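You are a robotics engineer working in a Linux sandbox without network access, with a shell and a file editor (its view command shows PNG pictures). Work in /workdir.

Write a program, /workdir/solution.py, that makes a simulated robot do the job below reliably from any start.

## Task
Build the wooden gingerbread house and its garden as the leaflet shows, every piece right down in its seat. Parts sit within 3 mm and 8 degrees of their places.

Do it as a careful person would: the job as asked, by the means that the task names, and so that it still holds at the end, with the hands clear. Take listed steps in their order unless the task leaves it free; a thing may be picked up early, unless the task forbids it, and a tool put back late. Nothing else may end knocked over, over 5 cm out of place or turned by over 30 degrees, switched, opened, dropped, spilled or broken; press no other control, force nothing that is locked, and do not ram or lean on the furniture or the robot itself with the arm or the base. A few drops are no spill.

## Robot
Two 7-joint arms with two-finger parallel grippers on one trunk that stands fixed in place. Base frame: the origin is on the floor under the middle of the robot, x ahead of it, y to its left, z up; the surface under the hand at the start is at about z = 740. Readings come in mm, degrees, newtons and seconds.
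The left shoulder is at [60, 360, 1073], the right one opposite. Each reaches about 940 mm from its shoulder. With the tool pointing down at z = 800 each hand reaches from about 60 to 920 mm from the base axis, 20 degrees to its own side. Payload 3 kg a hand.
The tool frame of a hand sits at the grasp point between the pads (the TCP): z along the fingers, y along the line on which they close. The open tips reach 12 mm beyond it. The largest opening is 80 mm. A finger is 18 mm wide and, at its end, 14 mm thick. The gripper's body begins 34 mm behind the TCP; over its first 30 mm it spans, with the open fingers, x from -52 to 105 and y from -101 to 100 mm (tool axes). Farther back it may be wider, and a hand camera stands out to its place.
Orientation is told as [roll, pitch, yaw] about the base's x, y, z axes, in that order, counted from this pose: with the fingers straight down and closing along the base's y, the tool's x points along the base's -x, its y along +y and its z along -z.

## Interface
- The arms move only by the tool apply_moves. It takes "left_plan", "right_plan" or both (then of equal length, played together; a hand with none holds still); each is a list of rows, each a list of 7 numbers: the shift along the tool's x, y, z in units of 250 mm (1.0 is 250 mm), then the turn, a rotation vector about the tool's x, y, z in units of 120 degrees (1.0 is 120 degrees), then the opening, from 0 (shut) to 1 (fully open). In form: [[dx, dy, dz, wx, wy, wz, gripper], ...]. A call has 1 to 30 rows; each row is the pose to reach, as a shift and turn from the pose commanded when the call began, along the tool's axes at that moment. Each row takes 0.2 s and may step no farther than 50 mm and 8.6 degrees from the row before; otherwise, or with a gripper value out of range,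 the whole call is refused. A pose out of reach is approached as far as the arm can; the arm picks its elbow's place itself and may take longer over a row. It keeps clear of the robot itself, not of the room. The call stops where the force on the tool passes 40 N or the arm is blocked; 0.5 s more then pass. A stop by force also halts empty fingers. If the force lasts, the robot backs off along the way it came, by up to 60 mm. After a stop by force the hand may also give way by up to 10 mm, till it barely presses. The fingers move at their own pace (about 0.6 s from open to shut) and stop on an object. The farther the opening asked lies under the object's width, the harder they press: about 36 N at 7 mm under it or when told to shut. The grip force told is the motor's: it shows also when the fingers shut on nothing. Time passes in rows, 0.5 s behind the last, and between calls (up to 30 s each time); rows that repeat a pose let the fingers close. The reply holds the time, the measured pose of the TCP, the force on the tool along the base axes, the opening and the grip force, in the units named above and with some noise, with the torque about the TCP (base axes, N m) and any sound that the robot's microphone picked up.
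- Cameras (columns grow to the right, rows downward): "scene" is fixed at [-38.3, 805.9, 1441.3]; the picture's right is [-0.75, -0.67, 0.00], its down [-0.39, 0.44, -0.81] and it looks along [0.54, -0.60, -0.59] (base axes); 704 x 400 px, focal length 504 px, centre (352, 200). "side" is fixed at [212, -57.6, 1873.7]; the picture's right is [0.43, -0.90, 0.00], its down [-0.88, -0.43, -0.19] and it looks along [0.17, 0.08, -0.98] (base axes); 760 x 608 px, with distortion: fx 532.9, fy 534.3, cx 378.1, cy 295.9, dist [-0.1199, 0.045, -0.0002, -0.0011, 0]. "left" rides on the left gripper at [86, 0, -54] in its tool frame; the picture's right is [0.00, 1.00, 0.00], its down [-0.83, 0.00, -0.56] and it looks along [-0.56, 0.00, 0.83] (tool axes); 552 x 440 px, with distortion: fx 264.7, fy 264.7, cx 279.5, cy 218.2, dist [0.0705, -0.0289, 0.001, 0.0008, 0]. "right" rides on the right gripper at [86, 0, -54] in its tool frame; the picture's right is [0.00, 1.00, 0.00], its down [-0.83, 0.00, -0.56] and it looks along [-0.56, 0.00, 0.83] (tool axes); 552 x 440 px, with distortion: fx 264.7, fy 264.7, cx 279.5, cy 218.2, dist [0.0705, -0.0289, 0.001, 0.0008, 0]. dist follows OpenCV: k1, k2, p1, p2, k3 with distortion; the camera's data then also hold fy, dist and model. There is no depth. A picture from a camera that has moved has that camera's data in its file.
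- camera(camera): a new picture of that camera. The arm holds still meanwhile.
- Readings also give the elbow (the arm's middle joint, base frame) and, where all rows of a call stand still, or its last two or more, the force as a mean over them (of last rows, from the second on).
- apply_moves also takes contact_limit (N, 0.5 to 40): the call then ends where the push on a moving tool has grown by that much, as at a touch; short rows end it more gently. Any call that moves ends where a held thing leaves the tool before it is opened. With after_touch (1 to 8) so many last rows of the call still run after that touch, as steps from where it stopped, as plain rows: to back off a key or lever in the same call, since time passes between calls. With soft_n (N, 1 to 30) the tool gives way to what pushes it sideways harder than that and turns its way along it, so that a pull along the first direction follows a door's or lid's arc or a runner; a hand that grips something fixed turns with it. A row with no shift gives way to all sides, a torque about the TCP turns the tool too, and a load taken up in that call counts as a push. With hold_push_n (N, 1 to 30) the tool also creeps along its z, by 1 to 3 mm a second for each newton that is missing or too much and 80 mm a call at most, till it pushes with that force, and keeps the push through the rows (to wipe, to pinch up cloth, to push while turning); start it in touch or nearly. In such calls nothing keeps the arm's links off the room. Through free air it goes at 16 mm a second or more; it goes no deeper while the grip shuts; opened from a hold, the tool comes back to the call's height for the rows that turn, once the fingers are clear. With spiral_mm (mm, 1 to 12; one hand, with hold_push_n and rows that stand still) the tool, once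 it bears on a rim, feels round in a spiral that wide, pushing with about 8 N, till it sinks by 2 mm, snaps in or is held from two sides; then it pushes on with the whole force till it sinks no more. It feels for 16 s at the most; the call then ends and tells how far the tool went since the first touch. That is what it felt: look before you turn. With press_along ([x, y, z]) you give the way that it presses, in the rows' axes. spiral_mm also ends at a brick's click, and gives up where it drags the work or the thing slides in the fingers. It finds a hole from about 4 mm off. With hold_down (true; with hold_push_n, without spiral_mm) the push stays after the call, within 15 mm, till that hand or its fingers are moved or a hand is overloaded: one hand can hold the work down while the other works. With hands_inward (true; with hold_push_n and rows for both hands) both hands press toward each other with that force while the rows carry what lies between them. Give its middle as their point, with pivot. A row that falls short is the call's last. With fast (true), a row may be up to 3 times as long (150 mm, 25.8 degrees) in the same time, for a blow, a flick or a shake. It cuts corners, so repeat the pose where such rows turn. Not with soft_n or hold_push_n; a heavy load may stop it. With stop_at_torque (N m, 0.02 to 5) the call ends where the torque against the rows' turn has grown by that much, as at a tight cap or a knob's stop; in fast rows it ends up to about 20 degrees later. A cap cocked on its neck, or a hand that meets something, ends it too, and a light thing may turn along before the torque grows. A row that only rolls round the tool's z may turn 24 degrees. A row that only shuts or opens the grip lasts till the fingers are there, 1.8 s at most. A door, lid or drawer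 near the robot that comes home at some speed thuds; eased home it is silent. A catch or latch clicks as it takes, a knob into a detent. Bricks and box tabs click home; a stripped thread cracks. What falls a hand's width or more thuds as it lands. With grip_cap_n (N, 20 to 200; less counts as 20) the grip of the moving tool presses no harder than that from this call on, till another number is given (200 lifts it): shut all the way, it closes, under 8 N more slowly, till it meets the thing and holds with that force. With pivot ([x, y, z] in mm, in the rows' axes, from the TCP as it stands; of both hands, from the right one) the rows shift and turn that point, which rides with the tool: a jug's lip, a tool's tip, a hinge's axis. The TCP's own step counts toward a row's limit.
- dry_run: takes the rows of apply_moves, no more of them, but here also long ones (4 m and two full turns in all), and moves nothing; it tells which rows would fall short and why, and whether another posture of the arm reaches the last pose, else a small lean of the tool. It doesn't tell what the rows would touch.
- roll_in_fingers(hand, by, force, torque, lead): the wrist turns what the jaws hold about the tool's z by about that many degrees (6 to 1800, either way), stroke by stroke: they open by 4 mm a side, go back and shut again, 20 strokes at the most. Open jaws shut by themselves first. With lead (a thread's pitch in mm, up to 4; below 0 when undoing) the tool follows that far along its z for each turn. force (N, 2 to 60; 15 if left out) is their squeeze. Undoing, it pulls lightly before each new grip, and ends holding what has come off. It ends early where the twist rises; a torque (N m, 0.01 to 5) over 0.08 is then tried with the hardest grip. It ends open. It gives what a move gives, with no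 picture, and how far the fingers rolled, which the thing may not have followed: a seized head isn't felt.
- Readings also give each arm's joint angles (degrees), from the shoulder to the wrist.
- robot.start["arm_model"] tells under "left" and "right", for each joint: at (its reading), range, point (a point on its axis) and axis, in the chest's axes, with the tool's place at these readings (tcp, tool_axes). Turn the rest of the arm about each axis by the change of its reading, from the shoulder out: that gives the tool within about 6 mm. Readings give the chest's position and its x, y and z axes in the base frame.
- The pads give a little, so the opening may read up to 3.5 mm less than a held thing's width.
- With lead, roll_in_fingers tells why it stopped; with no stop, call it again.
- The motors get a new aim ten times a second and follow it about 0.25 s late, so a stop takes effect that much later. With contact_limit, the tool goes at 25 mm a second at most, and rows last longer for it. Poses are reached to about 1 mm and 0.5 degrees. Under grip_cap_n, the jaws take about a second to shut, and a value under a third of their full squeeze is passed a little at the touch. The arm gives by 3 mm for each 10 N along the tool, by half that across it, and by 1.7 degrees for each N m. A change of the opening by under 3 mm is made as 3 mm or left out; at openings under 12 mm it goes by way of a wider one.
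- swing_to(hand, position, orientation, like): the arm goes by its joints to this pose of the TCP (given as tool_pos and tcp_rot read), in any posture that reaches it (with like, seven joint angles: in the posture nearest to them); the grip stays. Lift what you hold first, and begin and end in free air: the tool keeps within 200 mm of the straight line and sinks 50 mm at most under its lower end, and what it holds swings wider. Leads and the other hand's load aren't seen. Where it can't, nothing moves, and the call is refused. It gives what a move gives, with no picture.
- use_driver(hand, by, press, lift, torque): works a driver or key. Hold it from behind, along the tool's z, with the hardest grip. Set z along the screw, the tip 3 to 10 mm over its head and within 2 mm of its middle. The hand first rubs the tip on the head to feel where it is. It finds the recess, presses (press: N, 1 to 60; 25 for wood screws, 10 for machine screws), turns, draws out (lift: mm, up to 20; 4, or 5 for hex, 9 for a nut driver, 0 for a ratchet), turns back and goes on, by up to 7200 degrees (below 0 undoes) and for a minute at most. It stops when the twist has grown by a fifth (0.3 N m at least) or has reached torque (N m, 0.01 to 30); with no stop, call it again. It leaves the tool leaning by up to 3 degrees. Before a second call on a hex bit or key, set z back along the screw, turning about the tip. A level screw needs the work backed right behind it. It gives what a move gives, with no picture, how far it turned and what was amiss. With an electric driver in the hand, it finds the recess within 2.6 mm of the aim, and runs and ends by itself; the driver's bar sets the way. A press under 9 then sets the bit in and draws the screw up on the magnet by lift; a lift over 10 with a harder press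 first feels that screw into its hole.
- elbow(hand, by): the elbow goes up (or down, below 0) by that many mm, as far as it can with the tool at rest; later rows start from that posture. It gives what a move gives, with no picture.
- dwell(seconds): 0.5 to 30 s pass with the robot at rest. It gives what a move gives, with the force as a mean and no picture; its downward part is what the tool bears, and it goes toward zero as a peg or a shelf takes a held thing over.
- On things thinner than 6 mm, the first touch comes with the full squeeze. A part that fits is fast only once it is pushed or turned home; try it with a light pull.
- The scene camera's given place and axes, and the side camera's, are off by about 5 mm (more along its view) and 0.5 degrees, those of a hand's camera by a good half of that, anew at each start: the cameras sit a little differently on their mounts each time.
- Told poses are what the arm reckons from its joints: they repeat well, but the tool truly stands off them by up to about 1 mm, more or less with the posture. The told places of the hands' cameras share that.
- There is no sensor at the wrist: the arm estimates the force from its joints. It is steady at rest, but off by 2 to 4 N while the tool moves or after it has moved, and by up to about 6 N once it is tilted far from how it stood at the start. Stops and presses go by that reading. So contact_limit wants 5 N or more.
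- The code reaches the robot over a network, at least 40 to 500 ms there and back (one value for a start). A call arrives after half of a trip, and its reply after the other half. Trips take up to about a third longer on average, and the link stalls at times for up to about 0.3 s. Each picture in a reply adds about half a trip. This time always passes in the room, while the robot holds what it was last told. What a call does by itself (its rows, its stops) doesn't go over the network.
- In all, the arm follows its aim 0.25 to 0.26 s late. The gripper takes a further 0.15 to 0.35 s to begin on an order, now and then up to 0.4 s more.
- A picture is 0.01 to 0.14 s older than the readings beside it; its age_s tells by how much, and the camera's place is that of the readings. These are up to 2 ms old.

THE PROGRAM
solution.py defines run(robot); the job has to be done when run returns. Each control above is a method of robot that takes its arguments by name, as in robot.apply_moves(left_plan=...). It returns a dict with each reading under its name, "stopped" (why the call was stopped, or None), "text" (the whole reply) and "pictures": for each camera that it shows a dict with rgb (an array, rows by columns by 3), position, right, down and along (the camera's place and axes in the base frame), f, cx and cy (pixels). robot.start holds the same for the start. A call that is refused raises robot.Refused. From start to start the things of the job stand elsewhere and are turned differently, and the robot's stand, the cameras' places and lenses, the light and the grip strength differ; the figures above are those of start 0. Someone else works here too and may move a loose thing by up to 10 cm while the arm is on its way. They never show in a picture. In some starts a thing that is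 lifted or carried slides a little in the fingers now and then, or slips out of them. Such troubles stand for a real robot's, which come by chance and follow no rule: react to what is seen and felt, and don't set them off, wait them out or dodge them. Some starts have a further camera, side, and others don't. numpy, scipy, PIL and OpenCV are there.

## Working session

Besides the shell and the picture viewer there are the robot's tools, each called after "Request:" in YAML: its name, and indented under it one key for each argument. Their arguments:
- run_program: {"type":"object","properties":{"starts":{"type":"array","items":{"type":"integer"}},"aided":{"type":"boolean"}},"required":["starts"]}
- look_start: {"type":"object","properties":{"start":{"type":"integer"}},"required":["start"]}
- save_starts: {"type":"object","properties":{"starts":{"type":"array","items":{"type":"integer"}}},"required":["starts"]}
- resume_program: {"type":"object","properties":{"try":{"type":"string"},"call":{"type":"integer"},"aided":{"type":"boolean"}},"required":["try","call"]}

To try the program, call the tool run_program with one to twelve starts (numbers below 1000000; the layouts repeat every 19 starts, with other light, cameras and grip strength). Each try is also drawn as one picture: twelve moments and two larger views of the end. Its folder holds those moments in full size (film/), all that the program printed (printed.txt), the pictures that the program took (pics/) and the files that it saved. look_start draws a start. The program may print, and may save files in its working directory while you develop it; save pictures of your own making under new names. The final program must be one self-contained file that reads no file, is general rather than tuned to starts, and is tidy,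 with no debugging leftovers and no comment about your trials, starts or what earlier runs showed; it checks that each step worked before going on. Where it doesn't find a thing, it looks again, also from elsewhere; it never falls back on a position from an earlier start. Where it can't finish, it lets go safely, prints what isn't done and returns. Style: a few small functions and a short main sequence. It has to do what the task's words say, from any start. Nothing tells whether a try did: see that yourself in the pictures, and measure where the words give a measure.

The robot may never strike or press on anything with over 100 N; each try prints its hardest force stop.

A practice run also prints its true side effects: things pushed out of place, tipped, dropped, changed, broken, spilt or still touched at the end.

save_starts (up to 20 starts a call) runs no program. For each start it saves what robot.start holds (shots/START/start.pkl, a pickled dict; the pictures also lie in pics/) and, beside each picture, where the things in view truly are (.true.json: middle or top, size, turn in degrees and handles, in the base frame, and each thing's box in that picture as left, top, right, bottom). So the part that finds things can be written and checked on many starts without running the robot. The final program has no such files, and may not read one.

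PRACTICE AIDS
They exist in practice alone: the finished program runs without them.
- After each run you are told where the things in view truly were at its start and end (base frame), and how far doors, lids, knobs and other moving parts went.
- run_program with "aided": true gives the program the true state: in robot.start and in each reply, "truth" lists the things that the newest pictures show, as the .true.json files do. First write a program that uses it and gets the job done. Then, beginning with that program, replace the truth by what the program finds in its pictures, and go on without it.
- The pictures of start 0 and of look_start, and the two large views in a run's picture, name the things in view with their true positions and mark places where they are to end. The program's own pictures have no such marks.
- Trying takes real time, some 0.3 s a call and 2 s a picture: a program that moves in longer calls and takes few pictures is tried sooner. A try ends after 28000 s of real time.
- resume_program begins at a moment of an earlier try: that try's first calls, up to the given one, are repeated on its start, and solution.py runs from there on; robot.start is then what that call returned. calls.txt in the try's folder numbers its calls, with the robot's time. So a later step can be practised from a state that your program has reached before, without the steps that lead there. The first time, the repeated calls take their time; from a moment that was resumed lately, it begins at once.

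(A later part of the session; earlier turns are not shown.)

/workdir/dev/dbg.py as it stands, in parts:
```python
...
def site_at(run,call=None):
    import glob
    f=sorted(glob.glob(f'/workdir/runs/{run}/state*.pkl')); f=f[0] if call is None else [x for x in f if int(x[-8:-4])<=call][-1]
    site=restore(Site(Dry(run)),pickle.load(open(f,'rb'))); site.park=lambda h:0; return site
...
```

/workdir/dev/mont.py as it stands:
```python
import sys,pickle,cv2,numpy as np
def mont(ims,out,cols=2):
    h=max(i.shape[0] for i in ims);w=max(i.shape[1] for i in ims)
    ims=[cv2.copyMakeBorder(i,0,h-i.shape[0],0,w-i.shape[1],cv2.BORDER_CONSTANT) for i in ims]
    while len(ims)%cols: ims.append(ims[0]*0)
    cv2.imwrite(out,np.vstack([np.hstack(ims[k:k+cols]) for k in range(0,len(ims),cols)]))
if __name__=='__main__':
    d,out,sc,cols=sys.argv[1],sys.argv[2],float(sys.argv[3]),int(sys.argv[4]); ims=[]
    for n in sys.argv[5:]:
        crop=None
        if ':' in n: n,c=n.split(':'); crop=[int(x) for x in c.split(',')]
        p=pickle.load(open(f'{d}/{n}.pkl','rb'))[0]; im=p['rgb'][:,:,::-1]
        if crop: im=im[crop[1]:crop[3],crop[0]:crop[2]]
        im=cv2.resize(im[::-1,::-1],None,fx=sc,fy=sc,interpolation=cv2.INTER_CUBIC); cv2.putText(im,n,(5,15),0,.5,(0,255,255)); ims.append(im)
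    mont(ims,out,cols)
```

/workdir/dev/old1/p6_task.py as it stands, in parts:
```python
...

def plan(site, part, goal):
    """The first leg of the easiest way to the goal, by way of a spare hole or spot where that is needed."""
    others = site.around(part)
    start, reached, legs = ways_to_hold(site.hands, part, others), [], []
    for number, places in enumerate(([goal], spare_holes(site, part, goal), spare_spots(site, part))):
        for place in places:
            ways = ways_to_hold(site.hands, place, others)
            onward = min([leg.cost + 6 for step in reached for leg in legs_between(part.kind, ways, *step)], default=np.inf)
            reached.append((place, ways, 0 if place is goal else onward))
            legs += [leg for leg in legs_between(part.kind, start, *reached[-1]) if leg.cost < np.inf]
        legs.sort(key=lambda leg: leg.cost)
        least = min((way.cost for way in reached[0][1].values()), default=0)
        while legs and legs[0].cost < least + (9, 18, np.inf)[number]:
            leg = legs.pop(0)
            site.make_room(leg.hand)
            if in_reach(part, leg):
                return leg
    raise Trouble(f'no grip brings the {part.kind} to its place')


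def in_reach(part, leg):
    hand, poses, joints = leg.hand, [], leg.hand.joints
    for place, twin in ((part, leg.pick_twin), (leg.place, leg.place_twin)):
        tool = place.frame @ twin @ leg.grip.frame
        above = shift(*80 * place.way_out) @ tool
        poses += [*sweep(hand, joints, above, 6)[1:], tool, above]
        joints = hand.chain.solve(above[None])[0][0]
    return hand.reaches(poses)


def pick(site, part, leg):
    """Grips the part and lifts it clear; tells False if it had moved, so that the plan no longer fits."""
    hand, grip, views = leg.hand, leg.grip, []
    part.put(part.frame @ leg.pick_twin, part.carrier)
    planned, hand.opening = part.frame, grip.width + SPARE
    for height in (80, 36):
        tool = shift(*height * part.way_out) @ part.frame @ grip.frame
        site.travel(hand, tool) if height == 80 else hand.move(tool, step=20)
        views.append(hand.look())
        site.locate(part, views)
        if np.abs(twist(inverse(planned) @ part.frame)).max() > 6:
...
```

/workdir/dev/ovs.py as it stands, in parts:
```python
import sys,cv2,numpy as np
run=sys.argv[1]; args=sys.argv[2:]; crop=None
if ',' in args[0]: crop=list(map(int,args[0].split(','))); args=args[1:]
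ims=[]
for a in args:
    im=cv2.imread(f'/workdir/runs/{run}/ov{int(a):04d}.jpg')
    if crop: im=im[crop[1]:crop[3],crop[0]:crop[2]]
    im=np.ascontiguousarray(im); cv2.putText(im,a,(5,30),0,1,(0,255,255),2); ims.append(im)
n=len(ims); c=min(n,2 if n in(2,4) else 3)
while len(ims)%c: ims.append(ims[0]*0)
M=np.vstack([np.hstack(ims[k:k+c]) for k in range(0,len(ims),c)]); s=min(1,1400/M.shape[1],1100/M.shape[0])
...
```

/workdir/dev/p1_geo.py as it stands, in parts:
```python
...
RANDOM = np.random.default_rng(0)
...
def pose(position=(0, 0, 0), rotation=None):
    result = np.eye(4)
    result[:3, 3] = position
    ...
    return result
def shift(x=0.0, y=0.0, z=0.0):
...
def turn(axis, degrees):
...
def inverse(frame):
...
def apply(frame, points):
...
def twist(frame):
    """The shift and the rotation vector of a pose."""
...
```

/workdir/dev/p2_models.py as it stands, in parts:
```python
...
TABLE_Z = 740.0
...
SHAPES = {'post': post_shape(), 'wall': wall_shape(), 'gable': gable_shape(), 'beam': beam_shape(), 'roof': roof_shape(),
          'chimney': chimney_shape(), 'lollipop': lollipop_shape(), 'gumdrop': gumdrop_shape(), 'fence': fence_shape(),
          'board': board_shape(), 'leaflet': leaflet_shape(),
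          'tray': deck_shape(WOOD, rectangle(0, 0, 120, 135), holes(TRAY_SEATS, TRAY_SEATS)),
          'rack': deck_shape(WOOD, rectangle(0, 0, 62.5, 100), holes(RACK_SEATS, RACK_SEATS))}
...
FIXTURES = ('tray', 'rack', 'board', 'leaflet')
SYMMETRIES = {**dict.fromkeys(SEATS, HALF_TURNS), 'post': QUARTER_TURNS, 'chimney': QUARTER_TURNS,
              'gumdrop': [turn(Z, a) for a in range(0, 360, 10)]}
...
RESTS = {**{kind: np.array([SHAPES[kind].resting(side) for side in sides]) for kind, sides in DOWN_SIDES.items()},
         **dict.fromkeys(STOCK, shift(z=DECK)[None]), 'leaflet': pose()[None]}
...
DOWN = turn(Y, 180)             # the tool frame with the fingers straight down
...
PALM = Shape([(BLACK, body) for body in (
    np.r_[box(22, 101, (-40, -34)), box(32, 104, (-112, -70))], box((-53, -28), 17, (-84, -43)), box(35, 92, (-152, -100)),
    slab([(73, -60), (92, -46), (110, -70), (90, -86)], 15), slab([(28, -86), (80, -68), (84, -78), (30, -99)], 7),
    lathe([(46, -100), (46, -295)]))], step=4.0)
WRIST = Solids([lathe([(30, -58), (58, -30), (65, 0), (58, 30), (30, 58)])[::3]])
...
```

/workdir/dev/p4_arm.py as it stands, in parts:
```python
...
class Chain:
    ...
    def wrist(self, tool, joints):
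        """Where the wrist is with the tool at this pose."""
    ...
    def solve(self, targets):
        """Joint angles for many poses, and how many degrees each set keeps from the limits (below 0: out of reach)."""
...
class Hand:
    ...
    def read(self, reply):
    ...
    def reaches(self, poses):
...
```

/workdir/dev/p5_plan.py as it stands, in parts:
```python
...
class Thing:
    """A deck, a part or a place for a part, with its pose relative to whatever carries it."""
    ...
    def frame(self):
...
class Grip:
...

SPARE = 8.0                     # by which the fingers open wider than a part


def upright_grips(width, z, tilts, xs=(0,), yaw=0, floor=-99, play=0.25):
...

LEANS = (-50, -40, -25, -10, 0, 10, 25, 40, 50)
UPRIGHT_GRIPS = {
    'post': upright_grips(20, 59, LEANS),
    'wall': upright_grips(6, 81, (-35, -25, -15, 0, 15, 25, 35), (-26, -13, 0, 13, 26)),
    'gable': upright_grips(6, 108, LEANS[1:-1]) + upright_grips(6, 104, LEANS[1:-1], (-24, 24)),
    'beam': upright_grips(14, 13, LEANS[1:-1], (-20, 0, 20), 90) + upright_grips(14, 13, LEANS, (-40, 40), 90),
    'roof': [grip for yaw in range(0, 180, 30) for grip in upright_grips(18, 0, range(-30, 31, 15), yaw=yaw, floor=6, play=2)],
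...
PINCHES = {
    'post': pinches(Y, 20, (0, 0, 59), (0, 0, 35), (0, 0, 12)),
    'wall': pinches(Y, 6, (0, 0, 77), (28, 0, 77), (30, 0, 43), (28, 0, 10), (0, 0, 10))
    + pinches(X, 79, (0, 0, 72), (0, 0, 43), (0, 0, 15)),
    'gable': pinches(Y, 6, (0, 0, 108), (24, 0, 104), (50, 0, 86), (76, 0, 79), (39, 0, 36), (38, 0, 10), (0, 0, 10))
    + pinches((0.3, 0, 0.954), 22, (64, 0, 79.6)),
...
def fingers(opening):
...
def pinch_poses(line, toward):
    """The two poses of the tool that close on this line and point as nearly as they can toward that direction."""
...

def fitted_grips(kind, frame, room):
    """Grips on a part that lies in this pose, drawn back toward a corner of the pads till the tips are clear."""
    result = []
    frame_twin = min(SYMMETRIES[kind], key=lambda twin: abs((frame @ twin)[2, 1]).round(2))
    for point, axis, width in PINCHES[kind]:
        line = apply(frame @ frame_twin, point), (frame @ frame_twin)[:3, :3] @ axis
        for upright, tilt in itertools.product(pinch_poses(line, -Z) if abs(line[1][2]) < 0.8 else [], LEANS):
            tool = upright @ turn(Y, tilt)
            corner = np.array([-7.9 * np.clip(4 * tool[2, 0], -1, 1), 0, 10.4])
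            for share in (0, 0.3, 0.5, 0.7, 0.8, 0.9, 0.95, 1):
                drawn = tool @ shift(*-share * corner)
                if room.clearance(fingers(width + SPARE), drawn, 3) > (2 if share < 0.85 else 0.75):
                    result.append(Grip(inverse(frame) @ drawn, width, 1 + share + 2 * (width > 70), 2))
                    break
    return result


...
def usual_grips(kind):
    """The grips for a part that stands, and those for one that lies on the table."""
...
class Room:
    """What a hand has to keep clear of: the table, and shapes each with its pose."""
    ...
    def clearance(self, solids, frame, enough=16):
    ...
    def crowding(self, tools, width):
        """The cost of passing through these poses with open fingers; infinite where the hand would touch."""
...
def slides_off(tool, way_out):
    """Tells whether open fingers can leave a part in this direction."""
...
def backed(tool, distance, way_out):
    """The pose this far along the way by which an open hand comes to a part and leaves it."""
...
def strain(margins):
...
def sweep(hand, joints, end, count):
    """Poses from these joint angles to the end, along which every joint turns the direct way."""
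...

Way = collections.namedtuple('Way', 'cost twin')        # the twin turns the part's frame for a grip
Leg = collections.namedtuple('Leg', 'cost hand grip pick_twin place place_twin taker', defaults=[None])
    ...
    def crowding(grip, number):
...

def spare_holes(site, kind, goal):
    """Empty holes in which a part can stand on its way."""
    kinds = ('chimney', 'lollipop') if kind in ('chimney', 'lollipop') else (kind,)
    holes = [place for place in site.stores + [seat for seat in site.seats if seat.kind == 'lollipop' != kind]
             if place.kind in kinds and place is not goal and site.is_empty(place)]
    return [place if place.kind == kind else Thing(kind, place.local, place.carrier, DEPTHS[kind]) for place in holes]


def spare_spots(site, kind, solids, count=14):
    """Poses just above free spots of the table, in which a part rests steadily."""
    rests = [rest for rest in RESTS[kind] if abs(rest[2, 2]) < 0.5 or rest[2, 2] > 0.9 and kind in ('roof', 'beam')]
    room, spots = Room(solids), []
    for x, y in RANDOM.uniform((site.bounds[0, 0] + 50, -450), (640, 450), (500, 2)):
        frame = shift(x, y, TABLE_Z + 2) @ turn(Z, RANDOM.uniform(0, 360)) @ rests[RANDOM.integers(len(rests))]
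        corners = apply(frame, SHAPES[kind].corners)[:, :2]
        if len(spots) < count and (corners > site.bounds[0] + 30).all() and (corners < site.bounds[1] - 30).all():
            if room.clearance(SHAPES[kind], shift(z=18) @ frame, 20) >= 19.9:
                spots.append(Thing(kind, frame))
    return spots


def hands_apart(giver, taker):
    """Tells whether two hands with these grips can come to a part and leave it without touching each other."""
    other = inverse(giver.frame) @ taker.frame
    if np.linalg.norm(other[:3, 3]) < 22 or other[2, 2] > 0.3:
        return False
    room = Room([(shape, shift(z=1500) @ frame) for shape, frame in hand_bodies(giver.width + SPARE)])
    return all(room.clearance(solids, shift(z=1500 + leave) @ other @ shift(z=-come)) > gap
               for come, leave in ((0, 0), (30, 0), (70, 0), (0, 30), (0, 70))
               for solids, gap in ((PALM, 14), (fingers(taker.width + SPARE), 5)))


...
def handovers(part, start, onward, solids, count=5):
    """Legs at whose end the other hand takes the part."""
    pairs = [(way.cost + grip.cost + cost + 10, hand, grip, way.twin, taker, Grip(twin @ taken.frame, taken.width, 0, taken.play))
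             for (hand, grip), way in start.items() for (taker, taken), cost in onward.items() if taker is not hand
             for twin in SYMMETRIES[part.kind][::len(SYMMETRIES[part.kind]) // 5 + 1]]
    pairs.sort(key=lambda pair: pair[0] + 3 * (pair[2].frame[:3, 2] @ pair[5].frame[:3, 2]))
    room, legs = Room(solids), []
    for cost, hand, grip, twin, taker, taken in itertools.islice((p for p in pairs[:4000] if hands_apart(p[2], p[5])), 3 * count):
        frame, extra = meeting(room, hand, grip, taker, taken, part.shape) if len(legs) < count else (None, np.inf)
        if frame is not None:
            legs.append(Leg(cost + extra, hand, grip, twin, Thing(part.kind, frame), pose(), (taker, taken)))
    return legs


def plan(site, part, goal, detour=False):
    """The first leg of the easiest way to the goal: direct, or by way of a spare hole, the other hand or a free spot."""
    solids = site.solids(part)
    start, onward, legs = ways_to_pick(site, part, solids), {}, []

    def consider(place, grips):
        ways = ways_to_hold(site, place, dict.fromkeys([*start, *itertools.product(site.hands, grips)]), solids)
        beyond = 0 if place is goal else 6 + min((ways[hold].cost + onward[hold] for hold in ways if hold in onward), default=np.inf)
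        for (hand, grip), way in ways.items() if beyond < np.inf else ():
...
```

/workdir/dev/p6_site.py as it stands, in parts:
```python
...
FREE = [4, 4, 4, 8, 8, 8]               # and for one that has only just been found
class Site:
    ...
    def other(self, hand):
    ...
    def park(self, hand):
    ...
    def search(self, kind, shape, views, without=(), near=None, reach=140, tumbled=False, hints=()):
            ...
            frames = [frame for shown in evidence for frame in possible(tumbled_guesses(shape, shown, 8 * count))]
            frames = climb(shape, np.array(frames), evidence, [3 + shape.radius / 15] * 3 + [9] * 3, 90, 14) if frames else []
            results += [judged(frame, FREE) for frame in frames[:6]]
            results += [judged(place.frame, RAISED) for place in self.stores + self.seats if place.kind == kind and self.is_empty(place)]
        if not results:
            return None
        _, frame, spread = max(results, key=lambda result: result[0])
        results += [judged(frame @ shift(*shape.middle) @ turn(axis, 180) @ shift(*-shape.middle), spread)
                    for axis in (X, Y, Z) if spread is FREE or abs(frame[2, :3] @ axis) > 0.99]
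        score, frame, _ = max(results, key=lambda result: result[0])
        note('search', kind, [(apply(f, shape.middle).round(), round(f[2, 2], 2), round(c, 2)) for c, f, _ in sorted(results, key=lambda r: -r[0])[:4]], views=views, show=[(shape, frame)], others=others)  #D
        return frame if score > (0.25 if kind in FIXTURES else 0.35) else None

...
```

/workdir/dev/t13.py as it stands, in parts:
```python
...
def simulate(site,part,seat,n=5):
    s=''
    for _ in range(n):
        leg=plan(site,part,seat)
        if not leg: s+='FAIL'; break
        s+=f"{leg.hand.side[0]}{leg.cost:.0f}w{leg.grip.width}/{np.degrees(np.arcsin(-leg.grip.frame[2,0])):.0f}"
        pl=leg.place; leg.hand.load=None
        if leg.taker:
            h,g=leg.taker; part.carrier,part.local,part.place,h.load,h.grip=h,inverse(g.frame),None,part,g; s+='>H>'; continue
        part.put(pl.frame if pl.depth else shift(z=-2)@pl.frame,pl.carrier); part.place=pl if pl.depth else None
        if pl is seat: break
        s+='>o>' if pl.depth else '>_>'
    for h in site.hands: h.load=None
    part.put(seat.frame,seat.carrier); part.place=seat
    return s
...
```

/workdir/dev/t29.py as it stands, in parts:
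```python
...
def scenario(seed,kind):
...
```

View /workdir/runs/010_start4/film.png

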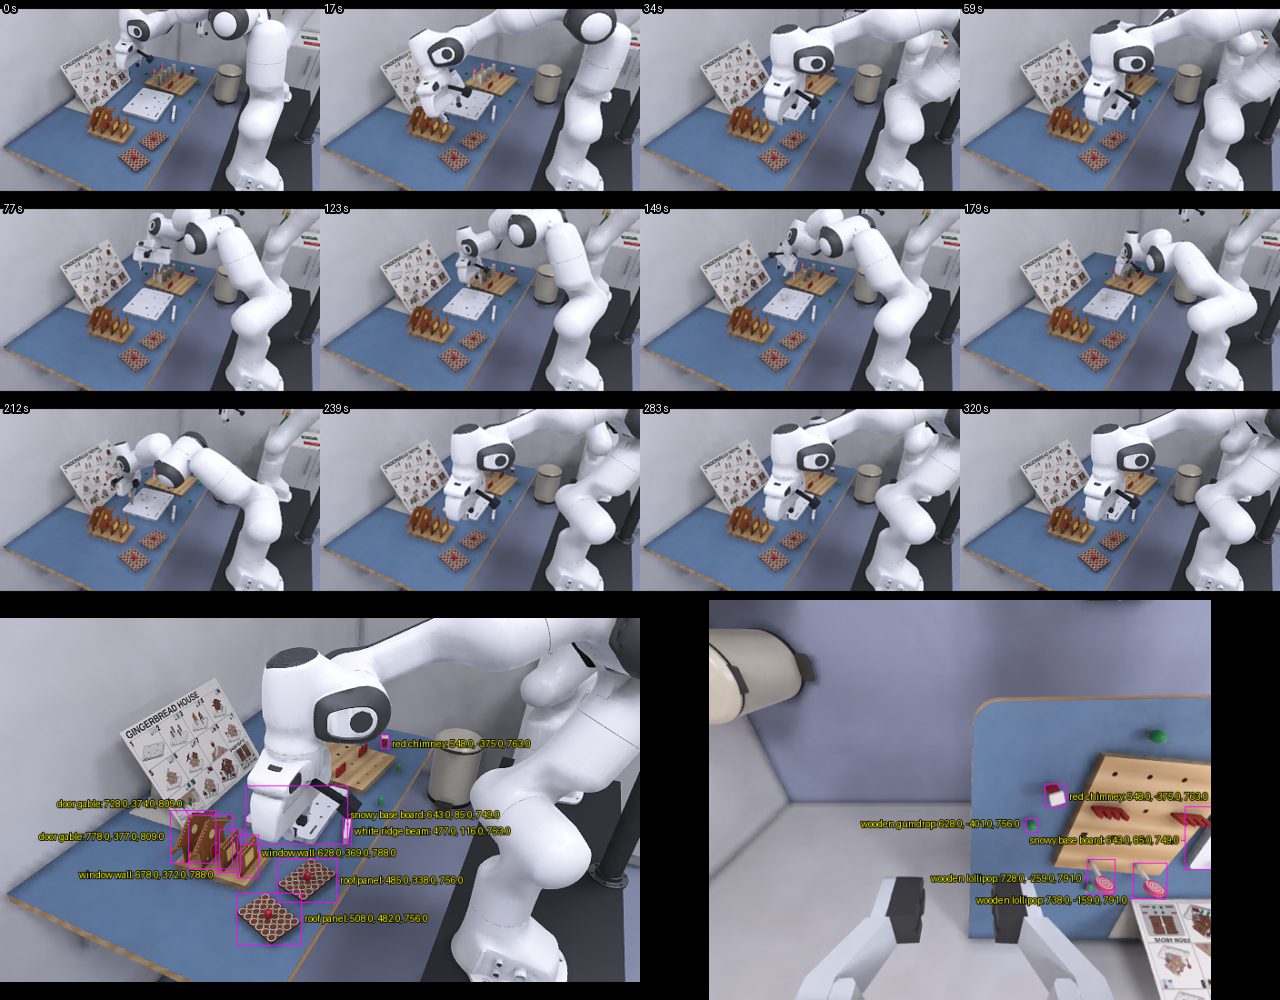

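```bash
cd /workdir/dev; grep -n 'search chimney' ../runs/010_start3/log.txt | cut -c150-300; python ovs.py 010_start4 22 23; cp /tmp/m.png /tmp/m1.png; python ovs.py 010_start3 11 4; grep -E 'search leaflet' ../runs/010_start4/log.txt; python - <<'E'
from dbg import *
for r in ('010_start3','010_start4'):
    s=site_at(r); print(s.bounds,[(t.kind,t.frame[:3,3].round(),twist(t.frame)[5].round()) for t in s.things if t.kind in FIXTURES])
E
```

```text
 0.07, 0.51), (array([ 748., -520.,  751.]), 0.07, 0.5)]  #11
34s c22 p10 search leaflet [(array([978., 112., 868.]), 1.0, 0.77), (array([978., 115., 868.]), 1.0, 0.67), (array([978., 115., 868.]), 1.0, 0.66), (array([978., 115., 868.]), 1.0, 0.66)]  #4
[[ 402.36 -661.78]
 [1051.89  526.27]] [('tray', array([ 627., -365.,  758.]), np.float64(-90.0)), ('rack', array([670., 245., 758.]), np.float64(-104.0)), ('board', array([628., -68., 758.]), np.float64(-90.0)), ('leaflet', array([1033., -211.,  740.]), np.float64(82.0))]
[[ 403.88 -512.85]
 [1060.53  671.76]] [('tray', array([ 628., -198.,  758.]), np.float64(-96.0)), ('rack', array([703., 373., 758.]), np.float64(-87.0)), ('board', array([643.,  85., 758.]), np.float64(-88.0)), ('leaflet', array([1073.,  115.,  740.]), np.float64(92.0))]
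```

View /tmp/m1.png

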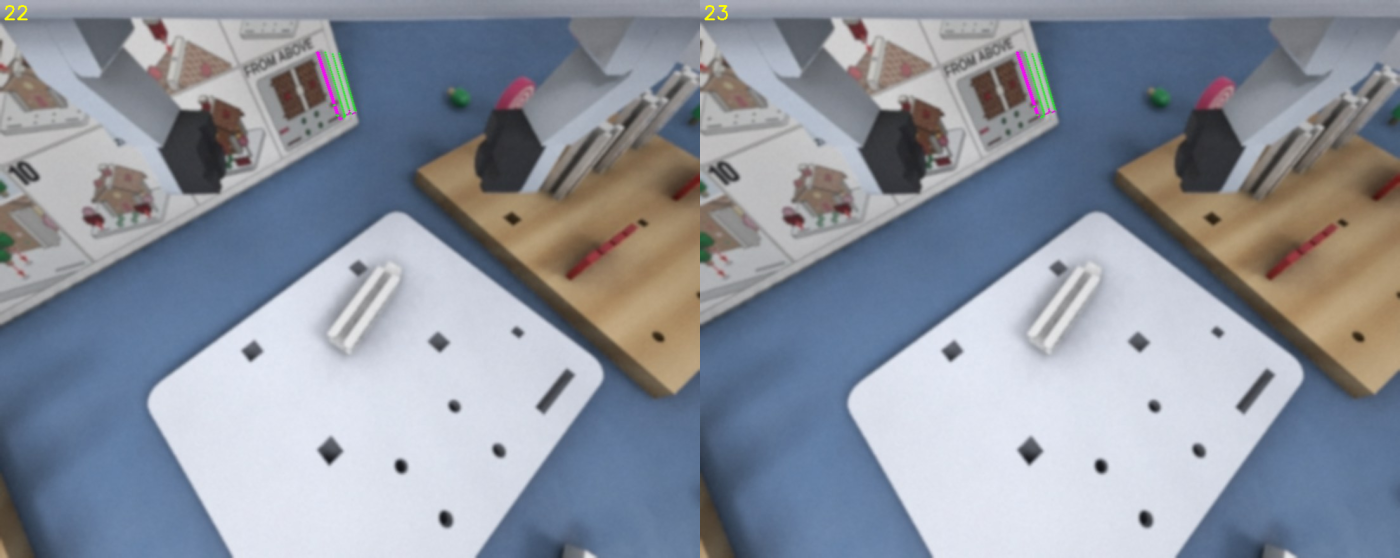

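View /tmp/m.png

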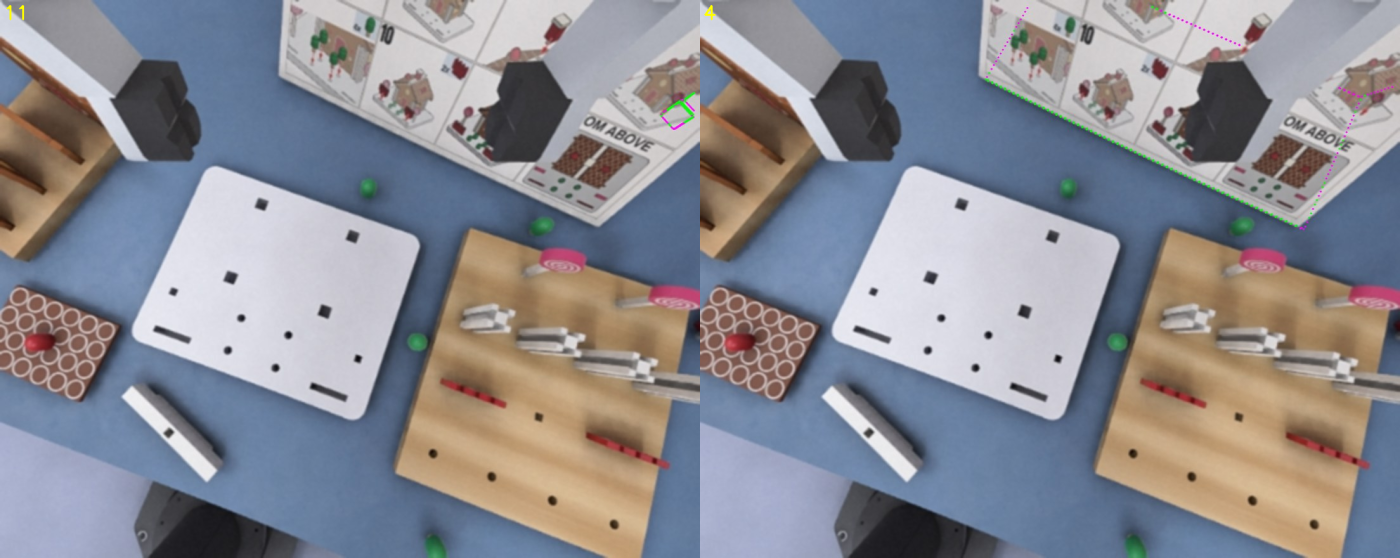

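```bash
cd /workdir/dev; python - <<'E'
s=open('p6_site.py').read()
s=s.replace("""                    for axis in (X, Y, Z) if spread is FREE or abs(frame[2, :3] @ axis) > 0.99]""","""                    for axis in (X, Y, Z) if kind != 'leaflet' and (spread is FREE or abs(frame[2, :3] @ axis) > 0.99)]""")
open('p6_site.py','w').write(s)
E
grep -n -B2 -A12 'STEEP' old1/p5_plan.py | head -90; grep -E 'gumdrop' ../runs/009_start4/log.txt | grep -v -E 'refit|load|follow' | cut -c1-170 | head -50
```

```text
50-
51-
52:STEEP = [sign * tilt for sign in (-1, 1) for tilt in (30, 35, 40, 45, 50, 55, 60, 90)]
53-GRIPS = {
54:    'post': grips(20, 59) + grips(20, 55, tilts=STEEP, aside=6.5),
55-    'wall': sum((grips(6, 81, x=x, tilts=(-35, -25, -15, 0, 15, 25, 35)) for x in (-26, -13, 0, 13, 26)), []),
56-    'gable': sum((grips(6, 108 - abs(x) / 6, x=x, tilts=range(-40, 41, 10)) for x in (-24, 0, 24)), []),
57-    'beam': sum((grips(14, 13, 90, x, range(-40, 41, 10)) for x in (-20, 0, 20)), []),
58-    'roof': sum((grips(18, 0, yaw, tilts=(-30, -15, 0, 15, 30), floor=6, cost=yaw % 90 / 200) for yaw in range(0, 180, 30)), []),
59:    'chimney': grips(24, 30) + grips(24, 34, tilts=STEEP, aside=5),
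60:    'lollipop': grips(10, 67) + grips(34, 70, 90, tilts=STEEP, aside=11.5),
61:    'gumdrop': grips(18, 0, tilts=range(-55, 56, 5), floor=0) + grips(18, 13, tilts=STEEP, aside=7.5),
62:    'fence': grips(56, 18, 90) + grips(6, 22, cost=0.5) + grips(56, 22, 90, tilts=STEEP, aside=13.5)}
63-
64-
65-@functools.cache
66-def fingers(opening):
67-    return Solids([apply(frame, hull.points) for frame in finger_frames(opening) for hull in FINGER.hulls])
68-
69-
70-class Room:
71-    """What a hand has to keep clear of."""
72-
73-    def __init__(self, things):
74-        self.cloud = np.concatenate([np.zeros((1, 3))] + [apply(t.frame, t.shape.cloud) for t in things]).T.astype(np.float32)
102s c45 p20 search gumdrop [(array([437., -37., 756.]), 1.0, 0.85, 1.01), (array([437., -37., 756.]), 1.0, 0.85, 0.99), (array([437., -37., 756.]), 1.0, 0.85, 1.0), (arr
102s c45 p20 search gumdrop [(array([ 449., -237.,  756.]), 1.0, 0.8, 0.88), (array([ 449., -237.,  756.]), 1.0, 0.79, 0.86), (array([ 449., -237.,  756.]), 1.0, 0.8, 0.8
102s c45 p20 search gumdrop [(array([ 628., -401.,  756.]), 1.0, 0.78, 0.87), (array([ 628., -401.,  756.]), 1.0, 0.79, 0.87), (array([ 628., -401.,  756.]), 1.0, 0.79, 0
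102s c45 p20 search gumdrop [(array([ 832., -235.,  749.]), -0.0, 0.48, 0.5), (array([ 833., -236.,  749.]), -0.0, 0.5, 0.51), (array([ 833., -235.,  749.]), 0.0, 0.41, 0
674s c442 p94 LEG gumdrop right 11.1 [  0.     0.    16.67   0.   -40.     0.  ] True 
692s c445 p95 search gumdrop [(array([438., -38., 755.]), 1.0, 0.71, 0.68), (array([438., -38., 755.]), 1.0, 0.71, 0.68), (array([438., -38., 755.]), 1.0, 0.71, 0.66), (a
699s c451 p96 gripped gumdrop 16.7 [ 0.08 -0.06  0.35 -0.3  -0.45  0.07] 
710s c460 p98 poised gumdrop [-0.16  0.14 14.97  0.11 -0.1   0.26] 
712s c461 p98 pushed gumdrop False [-0.89  0.17 11.18  0.04  0.    0.2 ] 
716s c466 p99 TROUBLE the gumdrop slipped out of the fingers 
738s c475 p101 search gumdrop [(array([590., 112., 774.]), 1.0, 0.41, 0.4), (array([589., 112., 774.]), 1.0, 0.43, 0.41), (array([590., 112., 774.]), 1.0, 0.41, 0.39), (a
757s c477 p101 LEG gumdrop right 8.3 [  0.     0.    16.67   0.   -40.     0.  ] True 
765s c480 p102 search gumdrop [(array([596., 111., 766.]), 0.0, 0.7, 0.62), (array([596., 111., 766.]), 0.0, 0.69, 0.6), (array([596., 111., 767.]), 0.0, 0.7, 0.61), (arr
765s c481 p102 LEG gumdrop right 11.6 [  0.     0.    16.67   0.   -40.     0.  ] True 
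802s c484 p103 search gumdrop [(array([ 449., -237.,  755.]), 1.0, 0.78, 0.92), (array([ 449., -237.,  755.]), 1.0, 0.78, 0.93), (array([ 449., -237.,  755.]), 1.0, 0.79,
809s c490 p104 gripped gumdrop 16.7 [-0.04 -0.03  0.36  0.3  -0.05 -0.1 ] 
826s c499 p106 poised gumdrop [-0.26 -0.01 14.3   0.16  0.35  0.36] 
828s c500 p106 pushed gumdrop False [-0.33  0.29 10.91  0.16  0.45  0.36] 
834s c508 p107 poised gumdrop [-0.02  0.54 14.03 -0.22 -0.12 -0.06] 
836s c509 p107 pushed gumdrop False [-1.05  0.5  10.93 -0.22 -0.02 -0.06] 
840s c514 p108 poised gumdrop [ 1.1   0.19 15.06  0.28  0.18 -0.24] 
842s c515 p108 pushed gumdrop False [ 0.79  0.23 12.06  0.21  0.18 -0.21] 
848s c523 p109 poised gumdrop [-1.29  0.09 15.37 -0.12 -0.17 -0.22] 
852s c525 p109 pushed gumdrop True [-1.13  0.43 -0.53 -0.05 -0.17 -0.15] 
856s c529 p110 left gumdrop 0.68 [ 0.09 -0.05 -0.29 -0.52  0.06 -0.15] 
856s c530 p110 LEG gumdrop right 1.9 [  0.     0.    14.93   0.   -10.     0.  ] True 
874s c533 p111 search gumdrop [(array([ 627., -401.,  756.]), 1.0, 0.72, 0.7), (array([ 627., -401.,  756.]), 1.0, 0.71, 0.72), (array([ 627., -401.,  756.]), 1.0, 0.68, 
884s c542 p112 gripped gumdrop 16.7 [ 0.56  0.59 -0.22  0.55 -0.11  0.28] 
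900s c554 p114 poised gumdrop [-0.03 -0.38 15.68  0.2  -0.22  0.15] 
904s c556 p114 pushed gumdrop True [ 0.16 -0.29  0.38  0.1  -0.12  0.13] 
907s c560 p115 left gumdrop 0.6 [ 0.09 -0.23 -0.57 -0.05 -0.01 -0.05] 
```

```bash
cd /workdir/dev; cp p5_plan.py old1/p5_v2.py; cp p7_task.py old1/p7_v2.py; python - <<'E'
s=open('p5_plan.py').read()
a=s.index("def fitted_grips"); b=s.index("@functools.cache\ndef usual_grips")
s=s[:a]+'''def drawn_back(tool, width, room):
    """Draws the tool back, so that it grips nearer to a corner of the pads, till the tips are clear; also tells how far."""
    corner = np.array([-7.9 * np.clip(4 * tool[2, 0], -1, 1), 0, 10.4])
    for share in (0, 0.3, 0.5, 0.6, 0.7, 0.8, 0.9, 0.95, 1):
        if room.clearance(fingers(width + SPARE), tool @ shift(*-share * corner), 3) > (1.6 if share < 0.85 else 0.75):
            return tool @ shift(*-share * corner), share
    return None, 1


def fitted_grips(kind, frame, room):
    """Grips on a part that lies in this pose."""
    result = []
    twin = frame @ min(SYMMETRIES[kind], key=lambda twin: abs((frame @ twin)[2, 1]).round(2))
    for point, axis, width in PINCHES[kind]:
        line = apply(twin, point), twin[:3, :3] @ axis
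        for upright, tilt in itertools.product(pinch_poses(line, -Z) if abs(line[1][2]) < 0.8 else [], TILTS):
            tool, share = drawn_back(upright @ turn(Y, tilt), width, room)
            if tool is not None:
                result.append(Grip(inverse(frame) @ tool, width, 1 + share + 2 * (width > 70), 2))
    return result


def rough_grips(part, room, bearing):
    """Grips from all sides across a part, which turns somehow as the fingers close on it."""
    cloud, result = apply(part.frame, part.shape.cloud), []
    points = np.unique([part.shape.middle] + [point for point, _, _ in PINCHES[part.kind]], axis=0)
    for point, yaw, tilt in itertools.product(apply(part.frame, points), range(0, 360, 15), (-30, 0, 25, 45)):
        tool = pose(point, bearing[:3, :3]) @ turn(Z, yaw) @ turn(Y, tilt) @ DOWN
        local = apply(inverse(tool), cloud)
        span = local[(np.abs(local[:, 0]) < 13) & (local[:, 2] < 14), 1]
        width = int(np.ptp(span)) + 2
        tool, share = drawn_back(tool @ shift(y=(span.min() + span.max()) / 2), width, room) if width < 72 else (None, 1)
        if tool is not None:
            lever = np.linalg.norm((point - part.middle)[:2])
            result.append(Grip(inverse(part.frame) @ tool, width, share + width / 12 + lever / 25, ROUGH))
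    return result


'''+s[b:]
s=s.replace("SPARE = 8.0                     # by which the fingers open wider than a part\n","SPARE = 8.0                     # by which the fingers open wider than a part\nROUGH = 20.0                    # the play of a grip in which the part's pose is not known\n")
s=s.replace("LEANS = (-50, -40, -25, -10, 0, 10, 25, 40, 50)\n","LEANS = (-50, -40, -25, -10, 0, 10, 25, 40, 50)\nTILTS = (-50, -40, -33, -28, -15, 0, 15, 30, 40, 45, 49, 55, 62)\n")

a=s.index("Way = collections"); b=s.index("def spare_holes")
s=s[:a]+'''Way = collections.namedtuple('Way', 'cost twin out')    # the twin turns the part's frame for a grip; out is the way to leave
Leg = collections.namedtuple('Leg', 'cost hand grip start place end taker', defaults=[None])
HEIGHTS = (0, 10, 25, 45, 70, 100)


def ways_to_hold(site, place, holds, solids):
    """For each of these pairs of a hand and a grip, the best way to hold a part at this place, if there is one."""
    room, result = Room(solids), {}
    near = Room([*solids, (place.shape, place.frame)])
    loose = place in site.things and not place.place

    @functools.cache
    def snags(out):
        return min(room.clearance(place.shape, shift(*height * np.array(out)) @ place.frame, 1) for height in HEIGHTS[2:]) < -1.5

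    @functools.cache
    def best_way(grip, number):
        twin = SYMMETRIES[place.kind][number]
        tool, ways = place.frame @ twin @ grip.frame, []
        for extra, out in ((0, place.way_out), (0.5, -tool[:3, 2]))[:1 + (loose and tool[2, 2] > -0.98)]:
            cost = near.crowding([backed(tool, height, out) for height in HEIGHTS], grip.width)
            if cost < np.inf and not slides_off(tool, out):
                cost = max(cost, room.crowding([shift(*height * out) @ tool for height in HEIGHTS], grip.width))
            cost += extra + 8 * (cost < np.inf and loose and snags(tuple(out.round(1))))
            ways.append(Way(cost + 4 * sum(np.abs(twist(inverse(tool) @ failed)).max() < 9 for failed in site.failures), twin, out))
        return min(ways, key=lambda way: way.cost)

    for hand in site.hands:
        cases = [(grip, number, place.frame @ twin @ grip.frame) for holder, grip in holds if holder is hand
                 for number, twin in enumerate(SYMMETRIES[place.kind] if grip.play < ROUGH else [pose()])]
        cases = [case for case in cases if case[2][2, 3] - 207 * case[2][2, 2] > TABLE_Z + 110 and case[2][2, 2] < 0.1
                 and apply(case[2], PALM.corners)[:, 2].min() > TABLE_Z + 2.5]
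        if not cases:
            continue
        tools = np.array([tool for _, _, tool in cases])
        joints, margins = hand.chain.solve(shift(*40 * place.way_out) @ tools)
        costs = (np.degrees(np.arccos(np.minimum(-tools[:, 2, 2], 1))) / 30) ** 2 + strain(margins)
        for k in np.argsort(costs):
            grip, number, tool = cases[k]
            best = result[hand, grip].cost if (hand, grip) in result else np.inf
            if costs[k] < best and costs[k] + best_way(grip, number).cost < best:
                if room.clearance(WRIST, hand.chain.wrist(tool, joints[k])) > 0:
                    result[hand, grip] = best_way(grip, number)._replace(cost=costs[k] + best_way(grip, number).cost)
    return result


def ways_to_pick(site, part, solids, rough=False):
    if part.carrier in site.hands:
        held = dataclasses.replace(part.carrier.grip, frame=inverse(part.local), cost=0)
        return {(part.carrier, held): Way(0, pose(), Z)} if rough or held.play < ROUGH else {}
    grips = UPRIGHT_GRIPS[part.kind] if part.frame[2, 2] > 0.5 else []
    if not part.place:
        room = Room([*solids, (part.shape, part.frame)])
        grips = rough_grips(part, room, site.decks['board'].frame) if rough else grips + fitted_grips(part.kind, part.frame, room)
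    return ways_to_hold(site, part, list(itertools.product(site.hands, grips)), solids)


'''+s[b:]

a=s.index("def spare_spots"); b=s.index("def hands_apart")
s=s[:a]+'''def steady_rests(kind):
    return [rest for rest in RESTS[kind] if rest[2, 2] > 0.9] if kind == 'roof' else \\
        [rest for rest in RESTS[kind] if abs(rest[2, 2]) < 0.5 or rest[2, 2] > 0.9 and kind == 'beam']


def spare_spots(site, kind, rests, solids, count):
    """Poses just above free spots of the table, in which a part rests in one of these ways; the roomiest first."""
    room, spots = Room(solids), []
    for x, y in RANDOM.uniform((site.bounds[0, 0] + 40, -450), (700, 450), (40 * count, 2)):
        frame = shift(x, y, TABLE_Z + 2) @ turn(Z, RANDOM.uniform(0, 360)) @ rests[RANDOM.integers(len(rests))]
        corners = apply(frame, SHAPES[kind].corners)[:, :2]
        if len(spots) < 3 * count and (corners > site.bounds[0] + 35).all() and (corners < site.bounds[1] - 35).all():
            if room.clearance(SHAPES[kind], shift(z=18) @ frame, 20) >= 19.9:
                spots.append((room.clearance(SHAPES[kind], shift(z=60) @ frame, 62), Thing(kind, frame)))
    return [spot for _, spot in sorted(spots, key=lambda pair: -pair[0])[:count]]


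'''+s[b:]
s=s.replace("pairs = [(way.cost + grip.cost + cost + 10, hand, grip, way.twin, taker,","pairs = [(way.cost + grip.cost + cost + 10, hand, grip, way, taker,")
s=s.replace("for cost, hand, grip, twin, taker, taken in itertools.islice","for cost, hand, grip, way, taker, taken in itertools.islice")
s=s.replace("Leg(cost + extra, hand, grip, twin, Thing(part.kind, frame), pose(), (taker, taken))","Leg(cost + extra, hand, grip, way, Thing(part.kind, frame), Way(0, pose(), Z), (taker, taken))")
a=s.index("def plan(site")
s=s[:a]+'''def plan(site, part, goal):
    """The first leg of the easiest way to the goal: direct, or by way of a spare hole, a free spot or the other hand."""
    solids, kind = site.solids(part), part.kind
    start, onward, legs = ways_to_pick(site, part, solids), {}, []

    def consider(places, grips):
        for place in places:
            ways = ways_to_hold(site, place, dict.fromkeys([*start, *itertools.product(site.hands, grips)]), solids)
            beyond = 0 if place is goal else 6 + min((ways[hold].cost + onward[hold] for hold in ways if hold in onward), default=np.inf)
            for (hand, grip), way in ways.items() if beyond < np.inf else ():
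                cost = way.cost + grip.cost + beyond
                onward[hand, grip] = min(cost, onward.get((hand, grip), np.inf))
                if (hand, grip) in start:
                    legs.append(Leg(cost + start[hand, grip].cost, hand, grip, start[hand, grip], place, way))

    def best(margin):
        return first_in_reach(site, part, legs, min(onward.values(), default=0) + margin)

    if not start:
        return None
    consider([goal], UPRIGHT_GRIPS[kind])
    if leg := best(10):
        return leg
    consider(spare_holes(site, kind, goal), UPRIGHT_GRIPS[kind])
    if leg := best(24):
        return leg
    consider([goal, *spare_holes(site, kind, goal), *spare_spots(site, kind, steady_rests(kind), solids, 20)], usual_grips(kind))
    legs += handovers(part, start, onward, solids)
    return best(np.inf)


def plan_away(site, part, holes=True):
    """A leg that just takes a part to a spare hole or a free spot; failing all else with a rough grip, and turned as it is."""
    solids, kind = site.solids(part), part.kind
    as_it_is = pose(rotation=part.frame[:3, :3]) @ shift(*-part.shape.middle)
    as_it_is = shift(z=-apply(as_it_is, part.shape.corners)[:, 2].min()) @ as_it_is
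    for rough in (False, True)[:1 if part.place else 2]:
        start = ways_to_pick(site, part, solids, rough)
        start = dict(sorted(start.items(), key=lambda item: item[1].cost + item[0][1].cost)[:40])
        for rests in ([None] * holes + [steady_rests(kind)]) * (not rough) + [[as_it_is]] * (not part.place) if start else ():
            places = spare_spots(site, kind, rests, solids, 10) if rests else spare_holes(site, kind, part.place)
            legs = [Leg(start[hand, grip].cost + grip.cost + way.cost, hand, grip, start[hand, grip], place, way)
                    for place in places for (hand, grip), way in ways_to_hold(site, place, start, solids).items()]
            if leg := first_in_reach(site, part, legs, np.inf):
                return leg
    return None


def first_in_reach(site, part, legs, limit):
    """The cheapest leg under the limit that the robot says it can follow; those that it cannot are taken off the list."""
    legs.sort(key=lambda leg: leg.cost)
    for leg in [leg for leg in legs[:25] if leg.cost < limit]:
        hand, poses, joints = leg.hand, [], leg.hand.joints
        site.park(site.other(hand))
        for place, way in ((part, leg.start), (leg.place, leg.end))[part.carrier is hand:]:
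            tool = place.frame @ way.twin @ leg.grip.frame
            above = shift(*80 * way.out) @ tool
            poses += [*sweep(hand, joints, above, 8)[1:], tool, above]
            joints = hand.chain.solve(above[None])[0][0]
        if hand.reaches(poses):
            return leg
        del legs[0]
    return None
'''
open('p5_plan.py','w').write(s)

s=open('t13.py').read()
s=s.replace("""        leg=plan(site,part,seat)
        if not leg: s+='FAIL'; break
""","""        leg=plan(site,part,seat)
        if not leg and not part.place: leg=plan_away(site,part,False); s+='AWAY:'
        if not leg: s+='FAIL'; break
        if leg.grip.play>=ROUGH: s+='R'
""").replace("np.degrees(np.arcsin(-leg.grip.frame[2,0])):.0f}","np.degrees(np.arctan2(-leg.grip.frame[2,0],-leg.grip.frame[2,2])):.0f}")
open('t13.py','w').write(s)
E
export OMP_NUM_THREADS=1; (python t29.py 0 8 gumdrop fence > /tmp/a.txt 2>&1 &  python t29.py 0 8 chimney lollipop > /tmp/b.txt 2>&1; wait); cat /tmp/a.txt /tmp/b.txt
```

```text
Still running in the background as job /tmp/bash_jobs.1000/7a809141a448 (pid 4393).
```

```bash
cat /tmp/a.txt /tmp/b.txt
```

```text
gumdrop 0 [193.  71.   9.] 0.0 69 AWAY:r2w32/-19>_>AWAY:r2w32/-39>_>AWAY:r2w32/-28>_>AWAY:r2w32/-22>_>AWAY:r2w32/3>_> 386
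chimney 0 [ 213. -111.   11.] 0.1 14 l14w7/71>H>r0w24/10 22
chimney 1 [178.  58.  -7.] 0.1 48 r6w24/46 3
chimney 2 [ 255. -126.   23.] -1.0 144 l14w7/-180>H>r0w24/0 33
chimney 3 [220.  31.  11.] 0.1 13 r6w24/56 3
chimney 4 [-87.  34.  11.] 0.1 0 AWAY:Rl11w32/-130>_>l6w24/46 9
chimney 5 [  18. -149.    5.] -1.0 44 l15w20/180>H>r0w24/0 23
chimney 6 [131. 146.   5.] -1.0 8 r15w7/150>H>l0w24/0 20
chimney 7 [ 18. -98.  11.] 0.1 18 r14w46/-103>_>l6w24/46 23
lollipop 0 [261.  35.   5.] 0.0 62 l8w34/50 2
lollipop 1 [-130.    5.    5.] 0.0 0 AWAY:Rl15w29/-135>_>l8w34/50 5
lollipop 2 [267.  85.   5.] 0.0 44 r10w34/50 3
lollipop 3 [272.  80.   5.] 0.0 34 r14w34/50>o>r0w10/10 4
lollipop 4 [284.  15.   5.] 0.0 34 l11w34/-62 3
lollipop 5 [113. -11.   5.] 0.0 0 AWAY:Rl12w21/120>_>r13w34/41 8
lollipop 6 [-66. -42.   5.] 0.0 0 AWAY:Rl12w36/-135>_>r8w34/50 9
lollipop 7 [403. 121. -13.] 0.0 12 r15w34/-75>o>r0w10/10 3
```

```bash
kill -- -$(cat /tmp/bash_jobs.1000/7a809141a448/pid); cd /workdir/dev; export OMP_NUM_THREADS=1; cat > t30.py <<'E'
from t29 import *
site,part,seat=scenario(int(sys.argv[1]),sys.argv[2]); so=site.solids(part)
def al(g): return (g.width,round(np.degrees(np.arccos(-g.frame[2,2]))),round(g.frame[2,0],1),round(g.frame[2,3],1))
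t=time.time(); st=ways_to_pick(site,part,so); print(time.time()-t,sorted(set((h.side[0],)+al(g)+(round(w.cost),) for (h,g),w in st.items() if g.width<30)))
print('usual',sorted(set(al(g) for g in usual_grips(part.kind) if g.width<30)))
for pl in [seat]+spare_holes(site,part.kind,seat)[:2]:
    t=time.time(); w=ways_to_hold(site,pl,list(itertools.product(site.hands,usual_grips(part.kind))),so); print(time.time()-t,sorted(set((h.side[0],)+al(g)+(round(x.cost),) for (h,g),x in w.items())))
E
python t30.py 0 gumdrop | sed 's/np.float64//g'
```

```text
2.6041054725646973 [('l', 18, 75, (-1.0), (5.5), 1), ('l', 18, 75, (1.0), (5.5), 1), ('l', 18, 90, (-1.0), (9.0), 1), ('l', 18, 90, (1.0), (9.0), 1), ('r', 18, 28, (-0.5), (12.8), 7), ('r', 18, 35, (-0.6), (11.8), 4), ('r', 18, 41, (-0.7), (10.9), 4), ('r', 18, 45, (-0.7), (10.2), 3), ('r', 18, 50, (-0.8), (9.4), 3), ('r', 18, 50, (0.8), (9.4), 3), ('r', 18, 57, (0.8), (8.3), 2), ('r', 18, 60, (-0.9), (7.7), 1), ('r', 18, 62, (0.9), (7.3), 1), ('r', 18, 75, (-1.0), (5.5), 1), ('r', 18, 75, (1.0), (5.5), 1), ('r', 18, 90, (-1.0), (9.0), 1), ('r', 18, 90, (1.0), (9.0), 1)]
usual [(18, 0, (-0.0), (13.5)), (18, 20, (-0.3), (16.0)), (18, 20, (0.3), (16.0)), (18, 28, (-0.5), (12.8)), (18, 35, (-0.6), (11.8)), (18, 37, (-0.6), (16.7)), (18, 40, (-0.6), (16.7)), (18, 40, (0.6), (11.0)), (18, 40, (0.6), (16.7)), (18, 41, (-0.7), (10.9)), (18, 43, (-0.7), (16.6)), (18, 45, (-0.7), (10.2)), (18, 50, (-0.8), (9.4)), (18, 50, (0.8), (9.4)), (18, 55, (0.8), (16.0)), (18, 57, (0.8), (8.3)), (18, 60, (-0.9), (7.9)), (18, 62, (0.9), (7.5)), (18, 75, (-1.0), (5.5)), (18, 75, (1.0), (5.5)), (18, 90, (-1.0), (9.0)), (18, 90, (1.0), (9.0)), (18, 105, (-1.0), (12.5)), (18, 105, (1.0), (12.5)), (18, 118, (-0.9), (10.5)), (18, 120, (0.9), (10.1)), (18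, 123, (-0.8), (9.7)), (18, 130, (-0.8), (8.6)), (18, 130, (0.8), (8.6)), (18, 135, (0.7), (7.8)), (18, 139, (0.7), (7.1)), (18, 140, (-0.6), (7.0)), (18, 145, (0.6), (6.2)), (18, 152, (0.5), (5.2))]
2.5942533016204834 [('l', 18, 20, (-0.3), (16.0), 2), ('l', 18, 37, (-0.6), (16.7), 3), ('l', 18, 40, (-0.6), (16.7), 3), ('l', 18, 40, (0.6), (16.7), 3), ('l', 18, 43, (-0.7), (16.6), 6), ('l', 18, 55, (0.8), (16.0), 5), ('r', 18, 20, (-0.3), (16.0), 2), ('r', 18, 37, (-0.6), (16.7), 3), ('r', 18, 40, (-0.6), (16.7), 3), ('r', 18, 40, (0.6), (16.7), 3), ('r', 18, 43, (-0.7), (16.6), 6), ('r', 18, 55, (0.8), (16.0), 5)]
3.157534599304199 [('l', 18, 0, (-0.0), (13.5), 1), ('l', 18, 20, (-0.3), (16.0), 2), ('l', 18, 20, (0.3), (16.0), 2), ('l', 18, 37, (-0.6), (16.7), 3), ('l', 18, 40, (-0.6), (16.7), 3), ('l', 18, 40, (0.6), (16.7), 3), ('l', 18, 43, (-0.7), (16.6), 6), ('l', 18, 55, (0.8), (16.0), 5), ('r', 18, 0, (-0.0), (13.5), 1), ('r', 18, 20, (-0.3), (16.0), 2), ('r', 18, 20, (0.3), (16.0), 2), ('r', 18, 37, (-0.6), (16.7), 3), ('r', 18, 40, (-0.6), (16.7), 3), ('r', 18, 40, (0.6), (16.7), 3), ('r', 18, 43, (-0.7), (16.6), 6), ('r', 18, 55, (0.8), (16.0), 5)]
3.037135601043701 [('l', 18, 0, (-0.0), (13.5), 1), ('l', 18, 20, (-0.3), (16.0), 2), ('l', 18, 20, (0.3), (16.0), 2), ('l', 18, 37, (-0.6), (16.7), 3), ('l', 18, 40, (-0.6), (16.7), 3), ('l', 18, 40, (0.6), (16.7), 3), ('l', 18, 43, (-0.7), (16.6), 6), ('l', 18, 55, (0.8), (16.0), 5), ('r', 18, 0, (-0.0), (13.5), 1), ('r', 18, 20, (-0.3), (16.0), 2), ('r', 18, 20, (0.3), (16.0), 2), ('r', 18, 37, (-0.6), (16.7), 3), ('r', 18, 40, (-0.6), (16.7), 3), ('r', 18, 40, (0.6), (16.7), 3), ('r', 18, 43, (-0.7), (16.6), 6), ('r', 18, 55, (0.8), (16.0), 5)]
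```

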